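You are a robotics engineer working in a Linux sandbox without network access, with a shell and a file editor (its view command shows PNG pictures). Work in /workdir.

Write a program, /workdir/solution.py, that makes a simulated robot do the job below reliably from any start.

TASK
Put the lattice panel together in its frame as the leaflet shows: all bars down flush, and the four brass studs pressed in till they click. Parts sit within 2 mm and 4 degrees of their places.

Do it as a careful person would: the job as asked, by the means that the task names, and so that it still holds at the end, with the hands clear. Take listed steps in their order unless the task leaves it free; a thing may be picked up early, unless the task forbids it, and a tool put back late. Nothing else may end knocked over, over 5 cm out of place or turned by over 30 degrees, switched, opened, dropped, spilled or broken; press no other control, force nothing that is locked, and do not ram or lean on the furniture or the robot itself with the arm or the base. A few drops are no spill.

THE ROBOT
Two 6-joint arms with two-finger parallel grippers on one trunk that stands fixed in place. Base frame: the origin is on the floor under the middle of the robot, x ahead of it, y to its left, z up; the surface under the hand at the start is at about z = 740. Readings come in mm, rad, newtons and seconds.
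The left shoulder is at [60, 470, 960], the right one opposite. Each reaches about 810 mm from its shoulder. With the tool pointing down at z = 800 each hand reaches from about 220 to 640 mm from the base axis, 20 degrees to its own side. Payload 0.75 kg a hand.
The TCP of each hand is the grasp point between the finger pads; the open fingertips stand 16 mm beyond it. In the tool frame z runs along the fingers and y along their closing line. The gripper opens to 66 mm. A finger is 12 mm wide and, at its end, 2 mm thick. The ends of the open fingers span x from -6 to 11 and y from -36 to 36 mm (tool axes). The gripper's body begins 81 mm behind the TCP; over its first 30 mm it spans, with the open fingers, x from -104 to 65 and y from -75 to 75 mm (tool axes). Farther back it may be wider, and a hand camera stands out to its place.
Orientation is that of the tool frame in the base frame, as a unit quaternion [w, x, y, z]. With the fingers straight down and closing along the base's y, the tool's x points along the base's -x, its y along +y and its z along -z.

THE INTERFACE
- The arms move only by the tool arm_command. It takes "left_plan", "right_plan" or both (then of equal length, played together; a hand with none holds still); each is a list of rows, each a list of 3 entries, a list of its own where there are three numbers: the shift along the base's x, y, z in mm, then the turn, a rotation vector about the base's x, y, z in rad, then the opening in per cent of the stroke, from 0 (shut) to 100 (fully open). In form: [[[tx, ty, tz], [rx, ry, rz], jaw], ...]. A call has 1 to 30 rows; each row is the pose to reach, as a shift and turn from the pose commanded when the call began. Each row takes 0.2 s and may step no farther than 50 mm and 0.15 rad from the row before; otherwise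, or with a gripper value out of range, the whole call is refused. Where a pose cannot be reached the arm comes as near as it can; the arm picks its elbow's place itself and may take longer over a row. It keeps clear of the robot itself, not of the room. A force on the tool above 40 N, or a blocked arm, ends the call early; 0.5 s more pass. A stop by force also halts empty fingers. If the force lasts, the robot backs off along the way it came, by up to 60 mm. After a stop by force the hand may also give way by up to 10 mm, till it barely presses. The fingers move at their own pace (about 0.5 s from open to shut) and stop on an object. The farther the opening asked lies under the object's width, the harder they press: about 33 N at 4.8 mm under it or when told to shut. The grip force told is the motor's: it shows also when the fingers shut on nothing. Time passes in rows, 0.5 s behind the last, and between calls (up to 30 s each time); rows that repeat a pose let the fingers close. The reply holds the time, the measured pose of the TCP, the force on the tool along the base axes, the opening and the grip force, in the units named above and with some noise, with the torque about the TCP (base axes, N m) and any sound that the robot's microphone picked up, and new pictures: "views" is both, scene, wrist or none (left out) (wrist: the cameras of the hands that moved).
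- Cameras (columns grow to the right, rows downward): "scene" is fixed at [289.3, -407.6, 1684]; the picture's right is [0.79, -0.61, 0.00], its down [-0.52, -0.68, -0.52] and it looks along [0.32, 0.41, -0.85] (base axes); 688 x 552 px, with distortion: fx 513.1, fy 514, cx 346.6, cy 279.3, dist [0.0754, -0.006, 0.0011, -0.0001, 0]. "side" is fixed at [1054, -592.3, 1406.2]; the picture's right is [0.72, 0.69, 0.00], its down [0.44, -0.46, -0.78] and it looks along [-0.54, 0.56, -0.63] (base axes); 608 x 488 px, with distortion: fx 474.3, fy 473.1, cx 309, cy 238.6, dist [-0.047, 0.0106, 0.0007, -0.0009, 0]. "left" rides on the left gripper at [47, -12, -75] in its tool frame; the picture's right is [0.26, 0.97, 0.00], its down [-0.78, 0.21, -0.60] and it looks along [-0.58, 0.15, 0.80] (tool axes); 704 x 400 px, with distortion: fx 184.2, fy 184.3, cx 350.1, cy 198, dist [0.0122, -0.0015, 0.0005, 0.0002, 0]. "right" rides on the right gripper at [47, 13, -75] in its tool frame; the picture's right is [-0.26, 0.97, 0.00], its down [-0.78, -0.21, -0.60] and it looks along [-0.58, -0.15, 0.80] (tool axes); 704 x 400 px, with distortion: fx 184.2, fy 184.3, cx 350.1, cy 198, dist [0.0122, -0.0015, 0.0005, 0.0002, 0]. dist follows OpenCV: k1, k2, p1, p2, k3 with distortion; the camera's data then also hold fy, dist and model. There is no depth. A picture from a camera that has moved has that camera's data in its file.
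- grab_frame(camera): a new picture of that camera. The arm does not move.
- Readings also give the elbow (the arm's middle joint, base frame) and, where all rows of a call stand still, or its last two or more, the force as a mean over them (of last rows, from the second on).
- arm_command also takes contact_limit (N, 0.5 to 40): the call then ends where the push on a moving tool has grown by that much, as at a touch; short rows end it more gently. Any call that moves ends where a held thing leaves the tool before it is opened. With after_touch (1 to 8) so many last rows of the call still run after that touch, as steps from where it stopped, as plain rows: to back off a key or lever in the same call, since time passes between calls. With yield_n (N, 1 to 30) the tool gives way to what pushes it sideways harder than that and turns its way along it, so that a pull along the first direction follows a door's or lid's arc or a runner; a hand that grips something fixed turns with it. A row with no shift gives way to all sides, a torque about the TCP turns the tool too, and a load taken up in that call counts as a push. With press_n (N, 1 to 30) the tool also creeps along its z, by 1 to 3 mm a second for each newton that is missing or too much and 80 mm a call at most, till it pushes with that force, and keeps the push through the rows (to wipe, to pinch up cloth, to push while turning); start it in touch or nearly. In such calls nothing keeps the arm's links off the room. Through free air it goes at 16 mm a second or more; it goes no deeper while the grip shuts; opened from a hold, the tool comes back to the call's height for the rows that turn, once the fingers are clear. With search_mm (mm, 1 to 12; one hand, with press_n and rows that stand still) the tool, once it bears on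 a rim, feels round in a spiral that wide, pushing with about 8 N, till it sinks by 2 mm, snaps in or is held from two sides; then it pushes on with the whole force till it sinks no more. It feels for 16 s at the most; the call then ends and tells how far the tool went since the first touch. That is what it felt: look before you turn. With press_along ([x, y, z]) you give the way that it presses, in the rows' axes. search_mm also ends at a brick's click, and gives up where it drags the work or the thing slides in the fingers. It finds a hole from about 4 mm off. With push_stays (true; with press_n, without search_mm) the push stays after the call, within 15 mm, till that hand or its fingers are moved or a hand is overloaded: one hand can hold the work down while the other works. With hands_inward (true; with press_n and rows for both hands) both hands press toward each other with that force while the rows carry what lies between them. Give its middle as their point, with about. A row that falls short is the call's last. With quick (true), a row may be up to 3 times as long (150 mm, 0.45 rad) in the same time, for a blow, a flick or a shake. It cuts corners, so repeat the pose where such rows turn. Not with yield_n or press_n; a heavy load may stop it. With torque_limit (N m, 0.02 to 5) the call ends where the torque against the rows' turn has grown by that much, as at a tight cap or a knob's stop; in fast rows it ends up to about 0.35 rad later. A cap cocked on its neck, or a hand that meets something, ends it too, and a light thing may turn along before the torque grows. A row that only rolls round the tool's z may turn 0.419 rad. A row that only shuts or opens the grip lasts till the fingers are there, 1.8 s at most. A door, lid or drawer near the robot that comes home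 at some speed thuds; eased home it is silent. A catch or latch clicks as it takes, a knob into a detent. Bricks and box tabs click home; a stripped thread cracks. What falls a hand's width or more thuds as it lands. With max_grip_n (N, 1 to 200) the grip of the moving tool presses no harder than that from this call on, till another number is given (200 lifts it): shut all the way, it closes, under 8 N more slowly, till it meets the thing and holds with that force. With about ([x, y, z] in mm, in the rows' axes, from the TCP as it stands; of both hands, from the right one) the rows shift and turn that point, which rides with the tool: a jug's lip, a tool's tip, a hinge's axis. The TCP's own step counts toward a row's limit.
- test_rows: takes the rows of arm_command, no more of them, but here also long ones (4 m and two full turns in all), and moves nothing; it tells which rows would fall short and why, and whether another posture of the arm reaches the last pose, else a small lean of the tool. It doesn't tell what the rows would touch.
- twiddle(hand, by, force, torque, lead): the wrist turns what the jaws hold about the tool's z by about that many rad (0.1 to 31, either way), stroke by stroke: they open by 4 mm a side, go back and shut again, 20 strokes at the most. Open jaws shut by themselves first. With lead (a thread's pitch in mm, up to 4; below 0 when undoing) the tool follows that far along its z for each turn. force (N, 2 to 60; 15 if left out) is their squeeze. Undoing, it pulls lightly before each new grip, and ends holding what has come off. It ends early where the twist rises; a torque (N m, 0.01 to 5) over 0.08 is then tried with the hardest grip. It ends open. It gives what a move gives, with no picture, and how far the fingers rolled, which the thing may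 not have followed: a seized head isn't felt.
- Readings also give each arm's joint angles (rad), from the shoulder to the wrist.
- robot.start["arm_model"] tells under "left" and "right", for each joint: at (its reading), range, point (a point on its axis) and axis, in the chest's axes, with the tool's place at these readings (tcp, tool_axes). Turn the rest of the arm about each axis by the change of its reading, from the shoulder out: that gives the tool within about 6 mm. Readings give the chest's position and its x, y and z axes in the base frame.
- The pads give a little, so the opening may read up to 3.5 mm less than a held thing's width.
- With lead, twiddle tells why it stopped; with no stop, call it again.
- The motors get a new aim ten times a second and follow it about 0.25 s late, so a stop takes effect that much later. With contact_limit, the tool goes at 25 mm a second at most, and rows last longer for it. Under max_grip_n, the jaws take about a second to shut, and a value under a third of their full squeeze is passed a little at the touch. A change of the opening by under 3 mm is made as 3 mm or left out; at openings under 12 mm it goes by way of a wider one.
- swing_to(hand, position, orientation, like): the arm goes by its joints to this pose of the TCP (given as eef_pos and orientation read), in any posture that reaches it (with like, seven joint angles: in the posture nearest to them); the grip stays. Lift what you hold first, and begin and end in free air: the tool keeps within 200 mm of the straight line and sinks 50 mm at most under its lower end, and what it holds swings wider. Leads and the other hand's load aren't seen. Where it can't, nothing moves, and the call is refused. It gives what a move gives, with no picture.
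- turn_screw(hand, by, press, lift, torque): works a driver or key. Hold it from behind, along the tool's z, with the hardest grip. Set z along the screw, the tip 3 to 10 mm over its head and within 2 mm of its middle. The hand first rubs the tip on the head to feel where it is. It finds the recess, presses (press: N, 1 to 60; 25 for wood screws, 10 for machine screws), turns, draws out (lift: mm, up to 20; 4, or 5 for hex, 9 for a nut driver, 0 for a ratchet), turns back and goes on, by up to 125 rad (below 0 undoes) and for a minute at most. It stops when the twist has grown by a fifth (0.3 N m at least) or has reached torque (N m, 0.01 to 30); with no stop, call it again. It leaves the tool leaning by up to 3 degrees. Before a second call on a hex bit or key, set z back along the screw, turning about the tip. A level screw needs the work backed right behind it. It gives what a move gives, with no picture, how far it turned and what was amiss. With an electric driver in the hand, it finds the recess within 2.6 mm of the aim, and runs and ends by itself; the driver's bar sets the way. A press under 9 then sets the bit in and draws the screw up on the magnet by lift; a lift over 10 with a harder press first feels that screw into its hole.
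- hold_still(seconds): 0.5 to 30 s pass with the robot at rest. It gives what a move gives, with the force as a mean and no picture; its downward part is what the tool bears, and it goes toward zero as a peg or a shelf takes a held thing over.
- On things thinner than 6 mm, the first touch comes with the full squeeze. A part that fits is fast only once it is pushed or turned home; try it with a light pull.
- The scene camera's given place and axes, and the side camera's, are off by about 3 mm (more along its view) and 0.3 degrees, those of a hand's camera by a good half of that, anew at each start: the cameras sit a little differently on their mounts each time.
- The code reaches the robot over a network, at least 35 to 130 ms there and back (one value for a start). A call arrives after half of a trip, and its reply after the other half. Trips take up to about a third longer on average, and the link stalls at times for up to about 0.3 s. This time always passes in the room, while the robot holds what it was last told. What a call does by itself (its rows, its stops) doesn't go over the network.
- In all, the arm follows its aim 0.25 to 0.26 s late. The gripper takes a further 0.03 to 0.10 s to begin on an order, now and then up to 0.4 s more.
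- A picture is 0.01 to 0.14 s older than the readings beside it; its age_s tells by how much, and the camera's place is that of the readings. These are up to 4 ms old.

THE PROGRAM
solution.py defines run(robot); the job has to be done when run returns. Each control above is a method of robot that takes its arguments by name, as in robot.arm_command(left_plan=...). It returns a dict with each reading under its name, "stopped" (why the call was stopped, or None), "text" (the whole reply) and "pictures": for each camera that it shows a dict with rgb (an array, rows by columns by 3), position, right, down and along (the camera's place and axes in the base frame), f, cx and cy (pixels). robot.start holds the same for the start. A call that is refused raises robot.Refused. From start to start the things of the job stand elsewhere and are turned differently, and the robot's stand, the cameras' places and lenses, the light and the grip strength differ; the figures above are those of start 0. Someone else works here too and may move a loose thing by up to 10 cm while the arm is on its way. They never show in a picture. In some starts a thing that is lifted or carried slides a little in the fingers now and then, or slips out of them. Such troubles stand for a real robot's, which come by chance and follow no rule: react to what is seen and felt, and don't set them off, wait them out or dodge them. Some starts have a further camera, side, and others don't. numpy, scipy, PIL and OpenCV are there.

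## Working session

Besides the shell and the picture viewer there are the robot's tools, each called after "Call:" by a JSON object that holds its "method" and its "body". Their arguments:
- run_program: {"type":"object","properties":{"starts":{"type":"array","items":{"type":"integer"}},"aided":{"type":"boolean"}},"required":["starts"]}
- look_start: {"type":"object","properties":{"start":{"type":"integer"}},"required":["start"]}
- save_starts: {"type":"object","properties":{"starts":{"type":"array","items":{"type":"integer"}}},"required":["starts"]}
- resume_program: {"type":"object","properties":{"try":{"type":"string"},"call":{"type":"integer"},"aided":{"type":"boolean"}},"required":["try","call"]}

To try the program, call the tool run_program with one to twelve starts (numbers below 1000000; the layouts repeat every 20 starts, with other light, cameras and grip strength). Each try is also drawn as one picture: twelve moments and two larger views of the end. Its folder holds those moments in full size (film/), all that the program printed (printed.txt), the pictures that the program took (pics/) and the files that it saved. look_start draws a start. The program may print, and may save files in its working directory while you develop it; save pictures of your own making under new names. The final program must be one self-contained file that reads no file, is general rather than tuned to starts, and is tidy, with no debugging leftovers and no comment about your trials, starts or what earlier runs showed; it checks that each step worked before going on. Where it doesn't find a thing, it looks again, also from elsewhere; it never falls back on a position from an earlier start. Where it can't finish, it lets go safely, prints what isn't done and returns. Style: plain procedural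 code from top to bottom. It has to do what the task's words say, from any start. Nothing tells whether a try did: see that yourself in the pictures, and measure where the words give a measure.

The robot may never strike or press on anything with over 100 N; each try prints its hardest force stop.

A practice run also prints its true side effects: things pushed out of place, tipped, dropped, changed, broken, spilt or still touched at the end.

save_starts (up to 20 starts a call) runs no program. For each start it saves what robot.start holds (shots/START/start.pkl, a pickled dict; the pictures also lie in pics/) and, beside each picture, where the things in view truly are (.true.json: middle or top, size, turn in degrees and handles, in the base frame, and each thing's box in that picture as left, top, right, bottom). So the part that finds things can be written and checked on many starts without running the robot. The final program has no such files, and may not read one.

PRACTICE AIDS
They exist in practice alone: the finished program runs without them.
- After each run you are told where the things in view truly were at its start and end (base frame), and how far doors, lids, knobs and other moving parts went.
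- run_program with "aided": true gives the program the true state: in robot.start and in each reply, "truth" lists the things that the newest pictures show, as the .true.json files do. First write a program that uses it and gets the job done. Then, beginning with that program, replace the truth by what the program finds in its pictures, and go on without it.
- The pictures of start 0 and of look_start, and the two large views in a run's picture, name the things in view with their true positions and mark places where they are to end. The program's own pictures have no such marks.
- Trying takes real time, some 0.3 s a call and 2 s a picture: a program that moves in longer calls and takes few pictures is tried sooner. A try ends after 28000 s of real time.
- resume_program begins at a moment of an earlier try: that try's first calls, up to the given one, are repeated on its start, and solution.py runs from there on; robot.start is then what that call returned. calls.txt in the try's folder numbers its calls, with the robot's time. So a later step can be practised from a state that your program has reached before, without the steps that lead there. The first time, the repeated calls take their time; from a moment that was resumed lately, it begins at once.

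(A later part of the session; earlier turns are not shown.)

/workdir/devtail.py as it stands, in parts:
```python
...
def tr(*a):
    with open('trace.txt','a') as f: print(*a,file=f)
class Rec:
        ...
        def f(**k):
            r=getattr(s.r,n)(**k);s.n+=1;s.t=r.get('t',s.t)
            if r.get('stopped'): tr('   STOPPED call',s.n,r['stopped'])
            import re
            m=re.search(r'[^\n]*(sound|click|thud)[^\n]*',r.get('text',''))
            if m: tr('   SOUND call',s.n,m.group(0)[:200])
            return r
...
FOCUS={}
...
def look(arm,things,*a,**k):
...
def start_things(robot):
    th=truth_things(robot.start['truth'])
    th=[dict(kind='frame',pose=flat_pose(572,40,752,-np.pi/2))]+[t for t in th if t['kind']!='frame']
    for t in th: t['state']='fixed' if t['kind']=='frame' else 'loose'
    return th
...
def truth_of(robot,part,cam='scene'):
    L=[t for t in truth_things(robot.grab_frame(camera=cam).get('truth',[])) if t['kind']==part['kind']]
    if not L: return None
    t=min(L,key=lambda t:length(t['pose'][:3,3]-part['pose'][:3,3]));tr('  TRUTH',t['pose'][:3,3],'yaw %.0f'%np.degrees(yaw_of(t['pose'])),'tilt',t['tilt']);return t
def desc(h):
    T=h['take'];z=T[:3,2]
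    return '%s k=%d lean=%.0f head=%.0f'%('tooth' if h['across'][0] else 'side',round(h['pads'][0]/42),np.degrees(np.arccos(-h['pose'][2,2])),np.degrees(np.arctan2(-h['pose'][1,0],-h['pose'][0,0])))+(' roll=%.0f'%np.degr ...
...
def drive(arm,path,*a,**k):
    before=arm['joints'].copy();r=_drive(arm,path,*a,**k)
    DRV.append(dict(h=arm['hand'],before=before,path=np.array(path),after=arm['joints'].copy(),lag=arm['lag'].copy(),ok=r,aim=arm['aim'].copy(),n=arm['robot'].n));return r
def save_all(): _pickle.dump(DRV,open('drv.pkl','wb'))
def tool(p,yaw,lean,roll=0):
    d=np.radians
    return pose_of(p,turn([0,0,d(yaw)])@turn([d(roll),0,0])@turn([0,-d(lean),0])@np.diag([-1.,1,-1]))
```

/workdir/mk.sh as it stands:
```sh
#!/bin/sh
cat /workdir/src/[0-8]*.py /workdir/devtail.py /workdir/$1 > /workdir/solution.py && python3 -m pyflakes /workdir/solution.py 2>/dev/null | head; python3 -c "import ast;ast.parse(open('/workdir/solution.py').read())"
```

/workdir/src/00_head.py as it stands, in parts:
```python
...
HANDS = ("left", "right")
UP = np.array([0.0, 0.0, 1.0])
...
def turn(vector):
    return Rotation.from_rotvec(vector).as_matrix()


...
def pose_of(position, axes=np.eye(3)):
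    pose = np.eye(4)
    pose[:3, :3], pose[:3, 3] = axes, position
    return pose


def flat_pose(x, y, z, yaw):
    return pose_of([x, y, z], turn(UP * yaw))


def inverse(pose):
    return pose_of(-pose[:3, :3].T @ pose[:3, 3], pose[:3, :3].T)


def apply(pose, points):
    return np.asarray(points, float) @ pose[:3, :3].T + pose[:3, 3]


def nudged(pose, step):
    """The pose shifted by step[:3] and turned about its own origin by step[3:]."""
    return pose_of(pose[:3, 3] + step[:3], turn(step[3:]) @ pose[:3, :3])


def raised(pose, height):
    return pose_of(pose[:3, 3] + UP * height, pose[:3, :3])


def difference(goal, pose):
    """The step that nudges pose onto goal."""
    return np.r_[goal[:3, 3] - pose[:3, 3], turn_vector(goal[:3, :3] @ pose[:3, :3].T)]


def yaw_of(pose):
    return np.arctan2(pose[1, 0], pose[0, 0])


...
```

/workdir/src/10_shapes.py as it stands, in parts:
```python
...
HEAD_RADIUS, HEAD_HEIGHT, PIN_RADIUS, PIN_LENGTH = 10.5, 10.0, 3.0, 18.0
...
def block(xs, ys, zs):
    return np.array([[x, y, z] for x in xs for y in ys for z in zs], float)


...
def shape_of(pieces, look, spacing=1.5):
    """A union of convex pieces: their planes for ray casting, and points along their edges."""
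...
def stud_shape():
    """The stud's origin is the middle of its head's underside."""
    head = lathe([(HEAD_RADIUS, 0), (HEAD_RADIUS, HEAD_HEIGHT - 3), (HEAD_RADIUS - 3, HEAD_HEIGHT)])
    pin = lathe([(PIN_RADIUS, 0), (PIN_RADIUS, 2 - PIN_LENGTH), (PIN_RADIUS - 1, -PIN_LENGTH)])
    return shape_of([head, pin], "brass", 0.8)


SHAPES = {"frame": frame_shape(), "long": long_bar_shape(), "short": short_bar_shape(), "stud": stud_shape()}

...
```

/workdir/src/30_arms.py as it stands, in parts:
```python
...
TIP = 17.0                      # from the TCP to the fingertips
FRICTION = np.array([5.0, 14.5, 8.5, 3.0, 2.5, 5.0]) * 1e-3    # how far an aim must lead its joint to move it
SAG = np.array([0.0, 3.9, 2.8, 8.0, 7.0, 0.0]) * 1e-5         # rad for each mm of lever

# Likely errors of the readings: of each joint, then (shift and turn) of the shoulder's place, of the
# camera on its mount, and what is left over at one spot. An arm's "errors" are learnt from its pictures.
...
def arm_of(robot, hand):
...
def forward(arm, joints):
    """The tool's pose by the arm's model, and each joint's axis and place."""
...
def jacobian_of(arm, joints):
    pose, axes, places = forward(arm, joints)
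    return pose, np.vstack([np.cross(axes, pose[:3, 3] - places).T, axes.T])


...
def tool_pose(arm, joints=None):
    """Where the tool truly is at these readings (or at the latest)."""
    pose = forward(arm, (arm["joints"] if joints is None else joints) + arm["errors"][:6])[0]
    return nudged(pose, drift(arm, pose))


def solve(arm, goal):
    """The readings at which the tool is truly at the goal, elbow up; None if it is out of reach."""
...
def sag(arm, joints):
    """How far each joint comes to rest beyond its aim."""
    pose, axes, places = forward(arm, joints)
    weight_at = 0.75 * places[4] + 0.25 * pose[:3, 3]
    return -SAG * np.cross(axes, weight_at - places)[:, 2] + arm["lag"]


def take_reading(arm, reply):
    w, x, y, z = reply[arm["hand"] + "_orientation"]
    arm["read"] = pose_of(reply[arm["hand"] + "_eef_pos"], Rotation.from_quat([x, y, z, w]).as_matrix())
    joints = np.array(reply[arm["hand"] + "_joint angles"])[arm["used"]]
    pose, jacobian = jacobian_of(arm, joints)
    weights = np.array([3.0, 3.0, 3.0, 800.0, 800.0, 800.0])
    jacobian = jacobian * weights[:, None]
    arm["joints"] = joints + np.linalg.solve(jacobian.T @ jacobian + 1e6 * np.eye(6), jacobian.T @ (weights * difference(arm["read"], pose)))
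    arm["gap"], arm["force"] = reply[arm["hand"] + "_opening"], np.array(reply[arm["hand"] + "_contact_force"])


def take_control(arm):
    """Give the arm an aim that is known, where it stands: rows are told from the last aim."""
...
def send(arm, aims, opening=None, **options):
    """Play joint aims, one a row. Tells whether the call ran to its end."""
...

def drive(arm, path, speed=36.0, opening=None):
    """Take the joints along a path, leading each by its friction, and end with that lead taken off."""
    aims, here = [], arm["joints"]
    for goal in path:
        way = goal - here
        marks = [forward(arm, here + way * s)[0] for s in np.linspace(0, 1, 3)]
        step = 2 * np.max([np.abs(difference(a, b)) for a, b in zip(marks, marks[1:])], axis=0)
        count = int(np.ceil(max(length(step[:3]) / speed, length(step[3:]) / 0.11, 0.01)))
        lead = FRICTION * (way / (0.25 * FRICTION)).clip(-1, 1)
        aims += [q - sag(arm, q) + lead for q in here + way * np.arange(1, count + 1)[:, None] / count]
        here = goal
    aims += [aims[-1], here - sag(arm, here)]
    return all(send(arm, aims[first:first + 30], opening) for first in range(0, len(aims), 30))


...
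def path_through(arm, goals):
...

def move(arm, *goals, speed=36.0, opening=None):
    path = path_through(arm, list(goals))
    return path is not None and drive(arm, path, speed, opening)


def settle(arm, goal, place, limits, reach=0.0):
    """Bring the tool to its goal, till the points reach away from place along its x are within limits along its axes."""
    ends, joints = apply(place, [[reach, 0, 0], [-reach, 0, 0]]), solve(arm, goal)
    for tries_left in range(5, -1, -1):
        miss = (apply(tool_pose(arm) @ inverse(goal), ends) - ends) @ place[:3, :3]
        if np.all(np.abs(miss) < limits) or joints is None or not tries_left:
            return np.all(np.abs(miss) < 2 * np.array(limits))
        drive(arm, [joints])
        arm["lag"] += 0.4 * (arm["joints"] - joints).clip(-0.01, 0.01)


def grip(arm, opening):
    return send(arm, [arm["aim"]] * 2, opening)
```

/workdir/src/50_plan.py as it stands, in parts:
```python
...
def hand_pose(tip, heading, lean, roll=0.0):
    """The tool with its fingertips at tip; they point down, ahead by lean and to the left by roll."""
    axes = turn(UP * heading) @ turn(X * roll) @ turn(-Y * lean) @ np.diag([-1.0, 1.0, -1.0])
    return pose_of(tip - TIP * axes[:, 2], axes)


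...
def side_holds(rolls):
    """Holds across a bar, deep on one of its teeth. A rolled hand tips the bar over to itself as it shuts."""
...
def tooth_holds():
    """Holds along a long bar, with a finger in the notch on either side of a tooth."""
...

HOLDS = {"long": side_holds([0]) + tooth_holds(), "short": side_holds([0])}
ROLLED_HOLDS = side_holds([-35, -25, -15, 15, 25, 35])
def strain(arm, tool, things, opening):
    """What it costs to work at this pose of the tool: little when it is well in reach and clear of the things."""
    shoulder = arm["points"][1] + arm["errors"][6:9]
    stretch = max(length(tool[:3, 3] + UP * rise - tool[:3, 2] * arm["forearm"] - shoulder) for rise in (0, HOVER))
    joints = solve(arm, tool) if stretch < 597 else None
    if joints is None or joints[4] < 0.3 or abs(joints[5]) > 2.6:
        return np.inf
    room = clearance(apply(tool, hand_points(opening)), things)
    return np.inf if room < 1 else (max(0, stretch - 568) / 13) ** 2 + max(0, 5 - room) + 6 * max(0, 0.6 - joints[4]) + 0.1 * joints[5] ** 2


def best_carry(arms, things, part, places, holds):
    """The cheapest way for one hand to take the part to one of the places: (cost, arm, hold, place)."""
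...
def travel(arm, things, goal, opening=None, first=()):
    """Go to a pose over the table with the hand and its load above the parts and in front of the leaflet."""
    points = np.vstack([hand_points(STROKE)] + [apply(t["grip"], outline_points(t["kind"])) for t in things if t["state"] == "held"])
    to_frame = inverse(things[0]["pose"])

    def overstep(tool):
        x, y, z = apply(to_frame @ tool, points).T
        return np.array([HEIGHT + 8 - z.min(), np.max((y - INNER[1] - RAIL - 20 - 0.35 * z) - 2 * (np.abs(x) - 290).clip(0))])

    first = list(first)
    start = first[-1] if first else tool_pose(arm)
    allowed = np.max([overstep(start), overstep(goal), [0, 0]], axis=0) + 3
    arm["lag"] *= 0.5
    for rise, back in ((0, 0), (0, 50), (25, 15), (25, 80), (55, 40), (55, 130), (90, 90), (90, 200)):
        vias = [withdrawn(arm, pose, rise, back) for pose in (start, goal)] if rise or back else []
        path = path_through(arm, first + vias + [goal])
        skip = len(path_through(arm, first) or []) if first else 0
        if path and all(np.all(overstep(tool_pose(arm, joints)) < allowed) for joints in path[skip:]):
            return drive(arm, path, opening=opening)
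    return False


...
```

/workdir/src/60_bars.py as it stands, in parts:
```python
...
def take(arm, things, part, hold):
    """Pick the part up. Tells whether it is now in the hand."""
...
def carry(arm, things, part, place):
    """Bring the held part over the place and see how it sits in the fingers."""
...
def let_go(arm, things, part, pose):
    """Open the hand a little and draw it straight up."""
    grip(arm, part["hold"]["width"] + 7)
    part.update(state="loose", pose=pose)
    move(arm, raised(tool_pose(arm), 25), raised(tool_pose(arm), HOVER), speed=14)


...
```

```bash
cd /workdir; cat > an14.py <<'E'
import pickle,sys,numpy as np
np.set_printoptions(linewidth=220,suppress=True,precision=1)
for d in pickle.load(open(sys.argv[1]+'/drv.pkl','rb')):
    if d['n']<int(sys.argv[2]) or d['n']>int(sys.argv[3]): continue
    P=np.vstack([d['before'],d['path']]);f=lambda v:' '.join('%6.1f'%x for x in v)
    print(d['n'],d['h'][0],'want',f((P[-1]-P[-2])*1e3),'| err',f((d['after']-P[-1])*1e3),'| lag',f(d['lag']*1e3))
print(P[-1].round(2))
E
python3 an14.py runs/014_start1 18 75; python3 - <<'E'
import pickle,numpy as np
D=pickle.load(open('/workdir/runs/014_start1/drv.pkl','rb'))
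for d in D:
    if d['n'] in (31,33,64,66): print(d['n'],np.round(d['after'],2).tolist())
E
```

```text
18 r want   29.4  -47.5  119.7  -25.0   -4.3  161.1 | err    0.9    4.2    1.5   -2.0   -4.0    0.5 | lag    0.0    0.0    0.0    0.0    0.0    0.0
20 r want    3.9   57.5   16.4  -37.5  -66.8   55.5 | err    2.5    3.4    3.4    8.5    3.6   -0.4 | lag    0.0    0.0    0.0    0.0    0.0    0.0
21 r want   -2.5   -3.4   -3.4   -8.5   -3.6    0.4 | err    1.0    3.2   -3.2    4.4    0.5    0.6 | lag    0.0    0.0    0.0    0.0    0.0    0.0
22 r want   -5.3   55.4   -5.8  -35.2  -46.5   32.7 | err   -2.0   -0.2    2.3    0.3    5.2   -5.7 | lag    0.4    1.3   -1.3    1.8    0.2    0.2
23 r want    2.0    0.2   -2.3   -0.3   -5.2    5.7 | err   -1.9   -0.2    0.8    0.2   -0.4   -0.8 | lag    0.4    1.3   -1.3    1.8    0.2    0.2
25 r want   -0.1  -46.0    0.2   30.2   41.2  -36.2 | err   -0.3    3.6    0.9   -3.8   -3.0    3.6 | lag   -0.4    1.2   -1.0    1.8    0.0   -0.1
26 r want   -6.4   81.0 -159.7   37.6  132.2 -193.6 | err    2.1   -2.8    1.6   -2.7    4.8    2.9 | lag   -0.2    0.6   -0.5    0.9    0.0   -0.0
28 r want    8.2   57.8  -13.6  -24.9  -33.6   11.6 | err    0.5    0.1    3.4   -5.0    2.9    0.8 | lag   -0.2    0.6   -0.5    0.9    0.0   -0.0
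29 r want   -0.5   -0.1   -3.4    5.0   -2.9   -0.8 | err    0.4   -0.1    3.0   -0.6   -2.4    0.4 | lag   -0.2    0.6   -0.5    0.9    0.0   -0.0
31 r want    2.1   20.6   -9.1   -4.7   -8.8    1.3 | err   -1.3    2.3   -0.9   -3.5    4.9    1.9 | lag   -0.0    0.6    0.7    0.7   -0.9    0.1
33 r want    7.5   15.2  -33.6    0.3   10.3    9.9 | err   -3.5    4.1   -3.2   -3.5    3.7   -2.0 | lag   -0.0    0.6    0.7    0.7   -0.9    0.1
35 r want   -5.8   -6.7   27.8   11.6  -21.7  -16.9 | err    0.5   -0.1    4.6   -0.7   -5.6   -1.0 | lag   -0.0    0.6    0.7    0.7   -0.9    0.1
38 r want   -0.2  -44.1  -16.4   -9.5   57.7   20.4 | err   -0.5    6.2    2.3   -4.6   -4.3    0.6 | lag   -0.0    0.6    0.7    0.7   -0.9    0.1
41 r want   -4.6  -34.6   87.3 -189.8   68.2  366.0 | err    1.5    1.0    4.9  -10.0   -0.3   13.0 | lag   -0.0    0.3    0.3    0.3   -0.5    0.1
43 r want    6.9   70.0   10.6 -141.7  -25.8  163.8 | err   -0.2    3.4    6.9    1.0   -2.8    5.2 | lag   -0.0    0.3    0.3    0.3   -0.5    0.1
44 r want    0.2   -3.4   -6.9   -1.0    2.8   -5.2 | err   -0.3    0.0    7.0  -10.4    0.2   12.3 | lag   -0.0    0.3    0.3    0.3   -0.5    0.1
45 r want    0.3   -0.0   -7.0   10.4   -0.2  -12.3 | err   -0.3    0.1    3.5    8.0   -0.3   -3.6 | lag   -0.1    0.3    3.1   -3.7   -0.4    4.1
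46 r want    0.3   -0.1   -3.5   -8.0    0.3    3.6 | err   -0.1    0.2   -5.0   -0.7   -1.8   -5.4 | lag   -0.2    0.3    4.5   -0.5   -0.5    2.6
47 r want    0.1   -0.2    5.0    0.7    1.8    5.4 | err   -0.3    0.3    3.4    4.2   -3.1    0.5 | lag   -0.3    0.4    2.5   -0.7   -1.3    0.5
48 r want   -7.5   63.6  -29.9  -80.8  -11.8   78.1 | err   -1.9    1.1   -1.2    4.1   -1.0   -3.5 | lag   -0.4    0.5    3.9    1.0   -2.5    0.7
50 r want   -0.2  -50.4    8.1   82.2   10.9  -92.0 | err   -0.4    2.7    0.8   -9.0    5.0    7.1 | lag   -0.4    0.5    3.9    1.0   -2.5    0.7
51 r want   -3.4  109.2 -129.6   -8.8   17.2   13.7 | err    1.2    0.0    1.4   -6.7    2.3   -0.1 | lag   -0.2    0.3    2.0    0.5   -1.2    0.3
53 r want    3.1   43.0    6.4    4.6  -42.9  -24.2 | err   -0.4    7.6   -3.9    0.7    6.0   -1.5 | lag   -0.2    0.3    2.0    0.5   -1.2    0.3
54 r want    0.4   -7.6    3.9   -0.7   -6.0    1.5 | err   -0.2    7.2    1.3   -2.3   -5.5    0.0 | lag   -0.2    0.3    2.0    0.5   -1.2    0.3
55 r want    0.2   -7.2   -1.3    2.3    5.5   -0.0 | err   -0.0    4.3    3.5   -3.6   -2.4   -0.3 | lag   -0.3    3.2    2.5   -0.4   -3.4    0.3
56 r want    0.0   -4.3   -3.5    3.6    2.4    0.3 | err   -0.1    1.2   -5.4   -0.2   11.3   -0.1 | lag   -0.3    4.9    3.9   -1.9   -4.4    0.2
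57 r want    0.1   -1.2    5.4    0.2  -11.3    0.1 | err   -0.1    0.9   -2.5   -8.4    3.7    2.2 | lag   -0.4    5.4    1.7   -2.0   -0.4    0.2
59 r want    2.9   -0.5    1.6    5.4   -6.3    2.8 | err   -0.9    0.6    5.1    6.8   -3.0   -1.4 | lag   -0.4    5.7    0.7   -5.3    1.1    1.1
60 r want    0.9   -0.6   -5.1   -6.8    3.0    1.4 | err   -1.0   -0.3   -5.1   -0.1   -1.3   -3.3 | lag   -0.8    5.9    2.8   -2.6   -0.1    0.5
61 r want    1.0    0.3    5.1    0.1    1.3    3.3 | err   -0.3   -0.2    1.9   -1.8    6.6    4.4 | lag   -1.2    5.8    0.7   -2.6   -0.6   -0.8
62 r want    0.3    0.2   -1.9    1.8   -6.6   -4.4 | err   -0.0    0.1   -4.9    1.0    0.8   -1.5 | lag   -1.3    5.8    1.5   -3.3    2.0    1.0
63 r want    0.0   -0.1    4.9   -1.0   -0.8    1.5 | err   -0.4   -0.2   10.8    0.7   -5.9   -0.9 | lag   -1.3    5.8   -0.5   -2.9    2.3    0.4
64 r want    2.1   21.7  -20.7   -3.3   -2.8   -2.6 | err    1.5   -3.1   -3.8   -4.4    3.2    2.6 | lag   -1.5    5.7    3.5   -2.6   -0.0    0.0
66 r want    6.2   15.9  -23.3   -4.0    3.3   15.2 | err   -2.8   -5.4   -9.6   -6.5    8.4    1.3 | lag   -1.5    5.7    3.5   -2.6   -0.0    0.0
68 r want   -6.0   -1.0   18.1   18.1   -9.1  -25.2 | err   -0.0  -10.5   -0.1    4.3   -0.2   -3.3 | lag   -1.5    5.7    3.5   -2.6   -0.0    0.0
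71 r want   -0.2  -52.0   -0.9  -25.4   38.5   44.2 | err    0.7   -1.3   -3.3    1.0    5.7   -0.8 | lag   -1.5    5.7    3.5   -2.6   -0.0    0.0
[ 0.5  1.   0.9  0.8  1.  -1.4]
31 [0.68, 1.05, 0.82, 0.28, 1.08, -1.01]
33 [0.68, 1.07, 0.79, 0.28, 1.09, -1.0]
64 [0.55, 1.09, 0.86, 0.73, 0.93, -1.4]
66 [0.55, 1.1, 0.82, 0.72, 0.94, -1.38]
```

```bash
cd /workdir; cat > exp12.py <<'E'
def run(robot):
    robot=Rec(robot)
    things=start_things(robot)
    a=arm_of(robot,'right');take_control(a)
    q=np.array([0.55,1.0,0.86,0.73,0.93,-1.4]);drive(a,[q]);base=a['aim'].copy()
    def go(tag,d,n=2):
        send(a,[base+np.array(d)*1e-3]*n)
        raw=np.array(a['reply']['right_joint angles'])[a['used']]
        tr('%-6s'%tag,' '.join('%4d'%x for x in d),'|',' '.join('%6.1f'%x for x in (a['joints']-q)*1e3),'|',' '.join('%4.0f'%x for x in (raw-q)*1e3))
    for i in range(4): go('hold',[0]*6)
    for amp in (20,12):
        for i in range(5):
            for s in (1,-1): go('elbow',[0,0,s*amp,0,0,0])
    for i in range(4):
        for s in (1,-1): go('should',[0,s*30,0,0,0,0])
    for i in range(4):
        for s in (1,-1): go('waist',[s*12,0,0,0,0,0])
    for i in range(4):
        for s in (1,-1): go('wrist',[0,0,0,0,s*12,0])
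    for i in range(-10,30,2): go('stair',[0,0,i,0,0,0])
    for i in range(30,-10,-4): go('stair',[0,0,i,0,0,0],5)
E
./mk.sh exp12.py
```

```text
(no output)
```

Call:
{"method": "run_program", "body": {"starts": [1], "aided": true}}

```text
start 1: the program ran to its end; ended at 90 s after 80 calls; force stops 0; side effects: none; picture: runs/015_start1/film.png
truly, at the start (base frame, mm): long teak bar middle [537.0, -182.0, 752.0], turned -2.0 degrees; long teak bar middle [616.0, -230.0, 752.0], turned -4.0 degrees; long teak bar middle [568.0, -280.0, 752.0], turned -3.0 degrees; long teak bar middle [611.0, -327.0, 752.0], turned 3.0 degrees; short ash bar middle [385.0, 338.0, 752.0], turned -121.0 degrees; short ash bar middle [513.0, 415.0, 752.0], turned -84.0 degrees; short ash bar middle [573.0, 403.0, 752.0], turned -89.0 degrees; short ash bar middle [610.0, 363.0, 752.0], turned -91.0 degrees; short ash bar middle [647.0, 366.0, 752.0], turned -88.0 degrees; short ash bar middle [710.0, 386.0, 752.0], turned -103.0 degrees; brass stud middle [509.0, -380.0, 758.0], turned -90.0 degrees; brass stud middle [561.0, -380.0, 758.0], turned -90.0 degrees; brass stud middle [613.0, -380.0, 758.0], turned -90.0 degrees; brass stud middle [665.0, -380.0, 758.0], turned -90.0 degrees; lattice frame middle [572.0, 40.0, 752.0], turned -90.0 degrees
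truly, at the end (base frame, mm): long teak bar middle [537.0, -182.0, 752.0], turned -2.0 degrees; long teak bar middle [616.0, -230.0, 752.0], turned -4.0 degrees; long teak bar middle [568.0, -280.0, 752.0], turned -3.0 degrees; long teak bar middle [611.0, -327.0, 752.0], turned 3.0 degrees; short ash bar middle [385.0, 338.0, 752.0], turned -121.0 degrees; short ash bar middle [513.0, 415.0, 752.0], turned -84.0 degrees; short ash bar middle [573.0, 403.0, 752.0], turned -89.0 degrees; short ash bar middle [610.0, 363.0, 752.0], turned -91.0 degrees; short ash bar middle [647.0, 366.0, 752.0], turned -88.0 degrees; short ash bar middle [710.0, 386.0, 752.0], turned -103.0 degrees; brass stud middle [509.0, -380.0, 758.0], turned -90.0 degrees; brass stud middle [561.0, -380.0, 758.0], turned -90.0 degrees; brass stud middle [613.0, -380.0, 758.0], turned -90.0 degrees; brass stud middle [665.0, -380.0, 758.0], turned -90.0 degrees; lattice frame middle [572.0, 40.0, 752.0], turned -90.0 degrees; leaflet middle [841.0, 40.0, 873.0], turned -90.0 degrees
```

```bash
cd /workdir; cat runs/015_start1/trace.txt
```

```text
hold      0    0    0    0    0    0 |   -1.8   -2.6   11.4   -2.1   -4.9   -0.7 |   -2   -3   11   -2   -5   -1
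hold      0    0    0    0    0    0 |   -1.8   -2.7   11.4   -2.1   -4.8   -0.6 |   -2   -3   11   -2   -5   -1
hold      0    0    0    0    0    0 |   -1.6   -2.8   11.2   -2.5   -4.5   -1.5 |   -2   -3   11   -2   -5   -1
hold      0    0    0    0    0    0 |   -1.6   -2.9   11.1   -2.2   -5.1   -1.2 |   -2   -3   11   -2   -5   -1
elbow     0    0   20    0    0    0 |   -1.9   -3.0   10.9   -0.3   -0.6   -1.4 |   -2   -3   11    0   -1   -1
elbow     0    0  -20    0    0    0 |   -2.1   -2.9  -17.2   -2.3    1.6   -1.2 |   -2   -3  -17   -2    2   -1
elbow     0    0   20    0    0    0 |   -1.9   -2.7   14.1   -0.5   -0.2   -1.3 |   -2   -3   14    0    0   -1
elbow     0    0  -20    0    0    0 |   -1.8   -2.9   -9.6    0.0    0.4   -0.7 |   -2   -3  -10    0    0   -1
elbow     0    0   20    0    0    0 |   -2.0   -2.9   20.0   -0.4   -3.1   -1.2 |   -2   -3   20    0   -3   -1
elbow     0    0  -20    0    0    0 |   -1.8   -3.4  -15.2   -2.0   -0.3    0.2 |   -2   -3  -15   -2    0    0
elbow     0    0   20    0    0    0 |   -1.7   -2.6   15.7   -5.8    0.2   -0.2 |   -2   -2   16   -6    0    0
elbow     0    0  -20    0    0    0 |   -1.5   -3.0  -22.1   -5.5    5.1    0.3 |   -2   -3  -22   -6    5    0
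elbow     0    0   20    0    0    0 |   -1.6   -2.4   17.3    1.2   -3.3   -0.5 |   -2   -2   18    1   -3    0
elbow     0    0  -20    0    0    0 |   -1.9   -2.4  -22.5   -1.8    6.7    2.0 |   -2   -2  -22   -2    7    2
elbow     0    0   12    0    0    0 |   -1.6   -1.5   -2.9   -6.2    3.9    3.7 |   -2   -2   -3   -6    4    4
elbow     0    0  -12    0    0    0 |   -1.5   -1.7  -18.4   -6.3    7.5    5.0 |   -2   -2  -19   -6    7    5
elbow     0    0   12    0    0    0 |   -1.4   -1.5   -0.9   -4.6    8.9    4.6 |   -2   -2   -1   -4    9    5
elbow     0    0  -12    0    0    0 |   -1.8   -1.5  -14.7   -7.1    9.2    4.9 |   -2   -2  -15   -7    9    5
elbow     0    0   12    0    0    0 |   -1.7   -1.4    8.9   -1.7   -0.3    2.0 |   -2   -2    9   -2    0    2
elbow     0    0  -12    0    0    0 |   -1.4   -1.6    2.3   -0.6   -7.0   -0.2 |   -2   -2    2    0   -7    0
elbow     0    0   12    0    0    0 |   -1.8   -1.2    9.2   -2.4   -1.3    1.8 |   -2   -2    9   -2   -1    2
elbow     0    0  -12    0    0    0 |   -1.4   -2.0    1.7   -5.6   -3.2    2.2 |   -2   -2    2   -6   -3    2
elbow     0    0   12    0    0    0 |   -1.5   -1.2    0.6   -5.4    2.4    4.2 |   -2   -2    0   -6    2    4
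elbow     0    0  -12    0    0    0 |   -1.5   -1.5  -15.1   -3.8    8.9    3.7 |   -2   -2  -15   -4    9    4
should    0   30    0    0    0    0 |   -1.4   15.6    1.8   -4.0   -1.1   -3.0 |   -2   16    2   -4   -1   -3
should    0  -30    0    0    0    0 |   -1.2  -19.3   12.8   -0.1   -6.5   -8.7 |   -2  -19   13    0   -7   -8
should    0   30    0    0    0    0 |   -0.9    5.7   21.2    3.1  -10.3   -9.7 |    0    5   21    3  -10  -10
should    0  -30    0    0    0    0 |   -1.3  -23.9   23.1   -0.3   -6.6  -10.1 |   -2  -24   23    0   -7  -10
should    0   30    0    0    0    0 |   -0.9   10.0   19.3    5.2   -8.4  -13.8 |    0   11   20    5   -8  -14
should    0  -30    0    0    0    0 |   -1.3  -20.4   18.4    1.5   -5.0  -11.4 |   -2  -21   18    1   -5  -12
should    0   30    0    0    0    0 |   -0.7   18.5   12.5    4.9   -5.4  -12.2 |    0   19   13    5   -5  -12
should    0  -30    0    0    0    0 |   -1.4   -8.3    4.2   -0.5    3.5   -7.9 |   -2   -9    4    0    4   -8
waist    12    0    0    0    0    0 |    8.0   -8.6    5.7   -2.0   -1.6   -3.3 |    9   -9    6   -2   -1   -3
waist   -12    0    0    0    0    0 |  -10.6   -8.6    3.7   -5.3    3.8   -1.0 |  -11   -9    4   -6    4   -1
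waist    12    0    0    0    0    0 |    6.4   -5.5   -3.5   -6.1   10.5    1.7 |    7   -5   -3   -6   11    2
waist   -12    0    0    0    0    0 |   -9.2   -5.3    1.6   -1.9   -5.1   -0.3 |   -9   -5    2   -2   -5    0
waist    12    0    0    0    0    0 |   11.1   -5.1    2.3   -2.5   -6.5   -0.7 |   12   -5    2   -2   -7   -1
waist   -12    0    0    0    0    0 |  -12.3   -5.2   -0.2   -0.1    4.5   -1.1 |  -12   -5    0    0    5   -1
waist    12    0    0    0    0    0 |   10.4   -4.8   -0.9   -4.4    4.6   -0.4 |   10   -5   -1   -4    4    0
waist   -12    0    0    0    0    0 |   -9.1   -4.9   -1.1   -6.5    4.5    2.2 |   -9   -5   -1   -6    5    2
wrist     0    0    0    0   12    0 |   -4.8   -4.9   -0.9   -2.0    7.4    1.9 |   -5   -5   -1   -2    7    2
wrist     0    0    0    0  -12    0 |   -4.3   -4.9   -0.8   -7.2   -6.1    3.7 |   -4   -5   -1   -7   -7    4
wrist     0    0    0    0   12    0 |   -4.2   -5.1   -0.9   -6.4   11.0    3.9 |   -4   -5   -1   -6   11    4
wrist     0    0    0    0  -12    0 |   -4.4   -4.6   -0.7   -5.5  -10.2    2.9 |   -4   -5   -1   -6  -10    2
wrist     0    0    0    0   12    0 |   -4.0   -4.7    7.0   -0.7   10.5   -1.3 |   -4   -5    7    0   11   -1
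wrist     0    0    0    0  -12    0 |   -4.0   -5.0    6.8   -0.3   -7.1   -1.4 |   -4   -5    7    0   -7   -1
wrist     0    0    0    0   12    0 |   -4.0   -4.4    6.6   -0.1    7.1   -0.6 |   -4   -5    6    0    7   -1
wrist     0    0    0    0  -12    0 |   -3.9   -4.6    6.1   -0.2   -6.1   -1.4 |   -4   -5    6    0   -7   -1
stair     0    0  -10    0    0    0 |   -3.8   -4.1   -6.5   -2.5    5.3   -1.1 |   -4   -5   -7   -2    5   -1
stair     0    0   -8    0    0    0 |   -4.1   -3.5   -5.4   -0.2   -3.0   -1.3 |   -4   -3   -5    0   -3   -1
stair     0    0   -6    0    0    0 |   -3.7   -3.7   -0.5    1.0   -5.5   -3.1 |   -4   -3    0    1   -5   -3
stair     0    0   -4    0    0    0 |   -3.7   -4.0    5.1    2.8   -8.2   -8.6 |   -4   -3    6    3   -8   -8
stair     0    0   -2    0    0    0 |   -3.6   -3.7    5.8   -0.2   -4.7   -6.8 |   -4   -3    6    0   -5   -7
stair     0    0    0    0    0    0 |   -3.4   -3.8    5.8   -0.2   -4.7   -6.8 |   -4   -3    6    0   -5   -7
stair     0    0    2    0    0    0 |   -3.4   -3.8    5.5    1.0   -5.4   -6.7 |   -4   -3    6    1   -5   -7
stair     0    0    4    0    0    0 |   -3.5   -3.7   10.6    3.1   -8.0   -6.8 |   -4   -3   11    3   -8   -7
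stair     0    0    6    0    0    0 |   -3.4   -4.3   12.0    3.2   -8.4   -7.0 |   -4   -3   13    3   -8   -7
stair     0    0    8    0    0    0 |   -3.2   -4.1   12.0   -6.8   -5.5    2.1 |   -4   -3   13   -7   -5    2
stair     0    0   10    0    0    0 |   -2.8   -3.7    3.7   -7.2    9.0    1.9 |   -2   -3    4   -7    9    2
stair     0    0   12    0    0    0 |   -2.5   -3.7    3.8   -5.4    7.3    2.1 |   -2   -3    4   -6    7    2
stair     0    0   14    0    0    0 |   -2.6   -3.4    3.8   -4.2    7.2    1.7 |   -2   -3    4   -4    7    2
stair     0    0   16    0    0    0 |   -2.5   -3.1    6.0   -1.8    2.3    0.3 |   -2   -3    6   -2    2    0
stair     0    0   18    0    0    0 |   -2.3   -2.8    9.2   -0.1    4.2   -0.8 |   -2   -3    9    0    4   -1
stair     0    0   20    0    0    0 |   -2.2   -3.3   10.6   -0.6    3.4   -1.1 |   -2   -3   11    0    4   -1
stair     0    0   22    0    0    0 |   -2.1   -3.2   10.7   -0.6    3.4   -1.1 |   -2   -3   11    0    4   -1
stair     0    0   24    0    0    0 |   -2.0   -2.8   20.9    0.9   -3.1   -1.0 |   -2   -3   21    1   -3   -1
stair     0    0   26    0    0    0 |   -2.1   -2.4   21.2    1.2   -3.4   -0.7 |   -2   -3   21    1   -3   -1
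stair     0    0   28    0    0    0 |   -1.8   -2.4   21.5   -7.2   -1.1    5.1 |   -2   -3   21   -7   -1    5
stair     0    0   30    0    0    0 |   -1.4   -2.6   22.6   -6.6   -0.8    5.2 |   -2   -2   23   -7   -1    5
stair     0    0   26    0    0    0 |   -1.5   -2.7   20.6   -5.3    4.0    7.0 |   -2   -2   21   -6    4    7
stair     0    0   22    0    0    0 |   -1.6   -1.9   16.2   -5.2    4.3    9.3 |   -2   -2   16   -6    4    9
stair     0    0   18    0    0    0 |   -1.2   -2.1   14.1   -6.1    5.4    8.8 |   -2   -2   14   -6    5    9
stair     0    0   14    0    0    0 |   -1.2   -1.9   12.9   -6.0    5.0    8.8 |   -2   -2   13   -6    5    9
stair     0    0   10    0    0    0 |   -0.8   -1.7    6.2   -5.8    9.2    9.3 |    0   -2    6   -6    9    9
stair     0    0    6    0    0    0 |   -0.7   -1.6    4.1   -6.6    3.8    6.9 |    0   -2    4   -6    4    7
stair     0    0    2    0    0    0 |   -0.6   -1.8    3.7   -6.3    3.4    6.9 |    0   -2    4   -6    4    7
stair     0    0   -2    0    0    0 |   -0.6   -1.6    0.1   -2.2    1.7    6.8 |    0   -2    0   -2    2    7
stair     0    0   -6    0    0    0 |   -0.5   -1.4   -2.5   -2.9    2.1    6.8 |    0   -2   -3   -2    2    7
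```

```bash
cd /workdir; cat > an15.py <<'E'
exec(open('dev.py').read())
rows={h:[] for h in HANDS}
for run in ('013_start1','012_start0','012_start1','012_start3'):
    L=pickle.load(open(f'runs/{run}/log.pkl','rb'))
    class R: start=L['start']
    arms={h:arm_of(R,h) for h in HANDS};cmd={}
    for c in L['log']:
        r=c['r'];k=c['args']
        if c['call']=='swing_to':
            w,x,y,z=k['orientation'];cmd[k['hand']]=pose_of(k['position'],Rotation.from_quat([x,y,z,w]).as_matrix())
        if c['call']=='arm_command':
            for h in HANDS:
                if h+'_plan' in k and h in cmd:
                    row=k[h+'_plan'][-1];cmd[h]=nudged(cmd[h],np.r_[row[0],row[1]])
                    if r['stopped']: continue
                    a=arms[h];take_reading(a,r);aim=solve(a,cmd[h])
                    if aim is None: continue
                    P,J=jacobian_of(a,a['joints']);J=J.copy();J[:3]/=1000
                    tau=J.T@np.r_[r[h+'_contact_force'],r[h+'_wrist_torque']]
                    rows[h].append(np.r_[aim-a['joints'],sag(a,a['joints']),tau])
    del L
for h in HANDS:
    A=np.array(rows[h]);print(h,len(A))
    for j in range(6):
        X=np.c_[A[:,j],A[:,6+j],np.ones(len(A))];c=np.linalg.lstsq(X,A[:,12+j],rcond=None)[0]
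        e=A[:,j]+A[:,6+j];t=A[:,12+j]
        print(j,c,'sd tau %.3f resid %.3f'%(t.std(),(X@c-t).std()),'sd e %.1f'%(e.std()*1e3),'corr %.2f'%np.corrcoef(e,t)[0,1],'ratio %.1f'%(t.std()/e.std()))
E
python3 an15.py; grep -l "push\|press" exp*.py; ls runs/*/log.pkl
```

```text
left 14
0 [30.91  0.   -0.05] sd tau 0.441 resid 0.440 sd e 1.1 corr 0.08 ratio 395.4
1 [221.51 274.19  -0.29] sd tau 0.779 resid 0.560 sd e 1.9 corr 0.64 ratio 407.2
2 [-199.29  186.23   -2.  ] sd tau 1.289 resid 0.955 sd e 4.0 corr -0.46 ratio 324.7
3 [ 16.55 146.18  -0.02] sd tau 0.140 resid 0.080 sd e 1.8 corr -0.22 ratio 76.6
4 [-108.41  114.95    0.54] sd tau 1.025 resid 0.898 sd e 3.5 corr -0.45 ratio 289.2
5 [-3.08  0.    0.01] sd tau 0.032 resid 0.030 sd e 3.1 corr -0.30 ratio 10.2
right 430
0 [-24.01   0.     0.03] sd tau 0.378 resid 0.376 sd e 1.8 corr -0.11 ratio 215.3
1 [-5.51 -1.83  0.23] sd tau 0.728 resid 0.728 sd e 4.5 corr -0.03 ratio 161.3
2 [-70.1  138.61  -1.55] sd tau 1.370 resid 1.326 sd e 4.3 corr -0.22 ratio 317.1
3 [-7.72 10.12 -0.  ] sd tau 0.118 resid 0.113 sd e 4.0 corr -0.27 ratio 29.3
4 [-130.67 -402.14    0.15] sd tau 0.887 resid 0.691 sd e 4.3 corr -0.62 ratio 207.5
5 [-1.54  0.   -0.  ] sd tau 0.046 resid 0.046 sd e 4.8 corr -0.16 ratio 9.6
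runs/004_start0/log.pkl
runs/005_start1/log.pkl
runs/006_start2/log.pkl
runs/007_start15/log.pkl
runs/007_start3/log.pkl
runs/008_start3/log.pkl
runs/009_start3/log.pkl
runs/010_start3/log.pkl
runs/011_start3/log.pkl
runs/012_start0/log.pkl
runs/012_start1/log.pkl
runs/012_start3/log.pkl
runs/013_start1/log.pkl
```

```bash
cd /workdir; python3 - <<'E'
p='src/30_arms.py';s=open(p).read()
s=s.replace('''SAG = np.array([0.0, 3.9, 2.8, 8.0, 7.0, 0.0]) * 1e-5         # rad for each mm of lever
''','''SAG = np.array([0.0, 3.9, 2.8, 8.0, 7.0, 0.0]) * 1e-5         # rad for each mm of lever
STIFFNESS = np.array([43.0, 265.0, 227.0, 10.4, 37.0, 10.4]) * 1e3     # N mm for each rad
''')
s=s.replace('''def take_reading(''','''def effort(arm, joints, force):
    """How far the aims must lie beyond the joints for the fingertips to push with this force."""
    pose, axes, places = forward(arm, joints)
    return np.cross(axes, apply(pose, UP * TIP) - places) @ force / STIFFNESS


def take_reading(''')
s=s.replace('''def drive(arm, path, speed=36.0, opening=None):
    """Take the joints along a path, leading each by its friction, and end with that lead taken off."""
    aims, here = [], arm["joints"]
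''','''def drive(arm, path, speed=36.0, opening=None, force=np.zeros(3)):
    """Take the joints along a path, leading each by its friction, and end with that lead taken off."""
    aims, here = [], arm["joints"]
    arm["lag"] *= 0.6
    push = effort(arm, path[-1], force)
''')
s=s.replace("aims += [q - sag(arm, q) + lead for","aims += [q - sag(arm, q) + lead + push for")
s=s.replace("aims += [aims[-1], here - sag(arm, here)]","aims += [aims[-1], here - sag(arm, here) + push]")
s=s.replace('''def move(arm, *goals, speed=36.0, opening=None):
    path = path_through(arm, list(goals))
    return path is not None and drive(arm, path, speed, opening)''','''def move(arm, *goals, **options):
    path = path_through(arm, list(goals))
    return path is not None and drive(arm, path, **options)''')
s=s.replace('arm["lag"] += 0.4 * (arm["joints"] - joints).clip(-0.01, 0.01)','arm["lag"] += 0.6 * (arm["joints"] - joints).clip(-0.01, 0.01)')
open(p,'w').write(s)
p='src/50_plan.py';s=open(p).read()
s=s.replace('    arm["lag"] *= 0.5\n','')
s=s.replace('''HOLDS = {"long": side_holds([0]) + tooth_holds(), "short": side_holds([0])}''','''def head_holds():
    """Holds on the head of an upright stud."""
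    holds = []
    for heading, lean in product(np.radians(range(0, 360, 20)), np.radians(range(0, 46, 5))):
        ahead, across = turn(UP * heading).T[:2]
        pose = hand_pose(7 * np.cos(lean) * ahead + UP * (0.8 + 7 * np.sin(lean)), heading, lean)
        holds.append({"take": pose, "pose": pose, "opening": 2 * HEAD_RADIUS + 9, "width": 2 * HEAD_RADIUS, "across": across,
                      "pads": UP * 4, "cost": ((lean - 0.3) / 0.35) ** 2})
    return holds


HOLDS = {"long": side_holds([0]) + tooth_holds(), "short": side_holds([0]), "stud": head_holds()}''')
s=s.replace("return np.inf if room < 1 else","return np.inf if room < 0.5 else")
open(p,'w').write(s)
p='src/10_shapes.py';s=open(p).read()
s=s.replace('''"stud": stud_shape()}''','''"stud": stud_shape(),
          "holder": shape_of([block((-104, 104), (-20, 20), (-11, 11))], "pine")}''')
open(p,'w').write(s)
E
cat > exp13.py <<'E'
def calibrate(a,things):
    s=1 if a['hand']=='left' else -1
    for T in (tool([450,150*s,900],-30*s,10),tool([509,50+94*s,840],-90*s,25),tool([520,50+200*s,840],-10*s,25)):
        tr('travel',travel(a,things,T,32));look(a,things)
def rep(a,tag,ref):
    d=difference(tool_pose(a)@pose_of(UP*TIP),ref@pose_of(UP*TIP));tr('  ',tag,'tip',d[:3],'rot',(d[3:]*1e3).round(0),'F',a['force'],'T',np.array(a['reply'][a['hand']+'_wrist_torque'])*100,'aim-q',(a['aim']-a['joints']+sag(a,a['joints']))*1e3)
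def run(robot):
    robot=Rec(robot)
    try:
        things=start_things(robot);F=things[0]['pose']
        things.append(dict(kind='holder',pose=flat_pose(587,-380,751,0),state='loose'))
        a=arm_of(robot,'right');take_control(a);calibrate(a,things)
        for n,(hx,hy) in enumerate(((461,-113),(683,-113))):
            H=flat_pose(hx,hy,764,0)
            stud=min([t for t in things if t['kind']=='stud' and t['state']=='loose'],key=lambda t:t['pose'][0,3])
            cost,arm,hold,place=best_carry([a],things,stud,[(0,H@flat_pose(0,0,0,y)) for y in np.radians(range(0,360,15))],HOLDS['stud'])
            tr('CARRY',robot.n,desc(hold),cost,np.degrees(yaw_of(place)))
            FOCUS.update(part=stud,place=stud['pose'])
            if not take(a,things,stud,hold): tr('take failed',a['gap']);return
            FOCUS.update(place=place);tr('gap',a['gap'])
            if not carry(a,things,stud,place): tr('carry failed');return
            goal=lambda z: raised(place,z)@inverse(stud['grip'])
            move(a,goal(22),speed=15);settle(a,goal(22),raised(place,4),(.7,.7,2));look(a,things);settle(a,goal(22),raised(place,4),(.7,.7,2))
            for z in (12,4):
                move(a,goal(z),speed=4);look(a,things);truth_of(robot,stud,'right')
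            p=stud['pose'];let_go(a,things,stud,p);look(a,things);t=truth_of(robot,stud,'right')
            if t is None or t['tilt']>8: return
            top=t['pose'][2,3]+10
            T=place@hold['pose'];T[:3,3]=np.array([hx,hy,top])-T[:3,:3]@[7,0,TIP]
            grip(a,0);move(a,raised(T,5),speed=15);settle(a,raised(T,5),H,(1,1,2));move(a,raised(T,-1),speed=3);rep(a,'touch',T)
            if n==0:
                for f in (4,8,12,16,20,24,28):
                    q=a['joints'].copy();q=solve(a,raised(T,tool_pose(a)[2,3]-T[2,3]))
                    send(a,[q-sag(a,q)+effort(a,q,-UP*f)]*4);rep(a,'F%d'%f,T)
                    if f==4: tr(a['reply']['text'])
            else:
                for f in (8,16,24,30):
                    send(a,[a['aim']]*15,press_n=f,press_along=[0,0,-1]);rep(a,'P%d'%f,T);tr(a['reply']['text'][:400])
                take_control(a)
            truth_of(robot,stud,'right')
            move(a,raised(T,50));stud['pose']=place;stud['state']='home';look(a,things);truth_of(robot,stud,'right')
    finally: save_all()
E
./mk.sh exp13.py
```

```text
(no output)
```

Call:
{"method": "run_program", "body": {"starts": [1], "aided": true}}

```text
start 1: the program crashed; ended at 68 s after 55 calls; force stops 0; side effects: jali stud0 is still touched; picture: runs/016_start1/film.png
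truly, at the start (base frame, mm): long teak bar middle [537.0, -182.0, 752.0], turned -2.0 degrees; long teak bar middle [616.0, -230.0, 752.0], turned -4.0 degrees; long teak bar middle [568.0, -280.0, 752.0], turned -3.0 degrees; long teak bar middle [611.0, -327.0, 752.0], turned 3.0 degrees; short ash bar middle [385.0, 338.0, 752.0], turned -121.0 degrees; short ash bar middle [513.0, 415.0, 752.0], turned -84.0 degrees; short ash bar middle [573.0, 403.0, 752.0], turned -89.0 degrees; short ash bar middle [610.0, 363.0, 752.0], turned -91.0 degrees; short ash bar middle [647.0, 366.0, 752.0], turned -88.0 degrees; short ash bar middle [710.0, 386.0, 752.0], turned -103.0 degrees; brass stud middle [509.0, -380.0, 758.0], turned -90.0 degrees; brass stud middle [561.0, -380.0, 758.0], turned -90.0 degrees; brass stud middle [613.0, -380.0, 758.0], turned -90.0 degrees; brass stud middle [665.0, -380.0, 758.0], turned -90.0 degrees; lattice frame middle [572.0, 40.0, 752.0], turned -90.0 degrees
truly, at the end (base frame, mm): long teak bar middle [537.0, -182.0, 752.0], turned -2.0 degrees; long teak bar middle [616.0, -230.0, 752.0], turned -4.0 degrees; long teak bar middle [568.0, -280.0, 752.0], turned -3.0 degrees; long teak bar middle [611.0, -327.0, 752.0], turned 3.0 degrees; short ash bar middle [385.0, 338.0, 752.0], turned -121.0 degrees; short ash bar middle [513.0, 415.0, 752.0], turned -84.0 degrees; short ash bar middle [573.0, 403.0, 752.0], turned -89.0 degrees; short ash bar middle [610.0, 363.0, 752.0], turned -91.0 degrees; short ash bar middle [647.0, 366.0, 752.0], turned -88.0 degrees; short ash bar middle [710.0, 386.0, 752.0], turned -103.0 degrees; brass stud middle [462.0, -113.0, 764.0], turned -104.0 degrees; brass stud middle [561.0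, -380.0, 758.0], turned -90.0 degrees; brass stud middle [613.0, -380.0, 758.0], turned -90.0 degrees; brass stud middle [665.0, -380.0, 758.0], turned -90.0 degrees; lattice frame middle [573.0, 40.0, 752.0], turned -90.0 degrees; leaflet middle [841.0, 40.0, 873.0], turned -90.0 degrees
Traceback (most recent call last):
  File "solution.py", line 1016, in run
    move(a,raised(T,50));stud['pose']=place;stud['state']='home';look(a,things);truth_of(robot,stud,'right')
    ~~~~^^^^^^^^^^^^^^^^
  File "solution.py", line 566, in move
    return path is not None and drive(arm, path, **options)
                                ~~~~~^^^^^^^^^^^^^^^^^^^^^^
  File "solution.py", line 970, in drive
    before=arm['joints'].copy();r=_drive(arm,path,*a,**k)
                                  ~~~~~~^^^^^^^^^^^^^^^^^
  File "solution.py", line 537, in drive
    return all(send(arm, aims[first:first + 30], opening) for first in range(0, len(aims), 30))
  File "solution.py", line 537, in <genexpr>
    return all(send(arm, aims[first:first + 30], opening) for first in range(0, len(aims), 30))
               ~~~~^^^^^^^^^^^^^^^^^^^^^^^^^^^^^^^^^^^^^^
  File "solution.py", line 515, in send
    reply = arm["robot"].arm_command(**{arm["hand"] + "_plan": rows}, **options)
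  File "solution.py", line 904, in f
    r=getattr(s.r,n)(**k);s.n+=1;s.t=r.get('t',s.t)
Refused: row 1 steps farther than a row can; nothing moved
```

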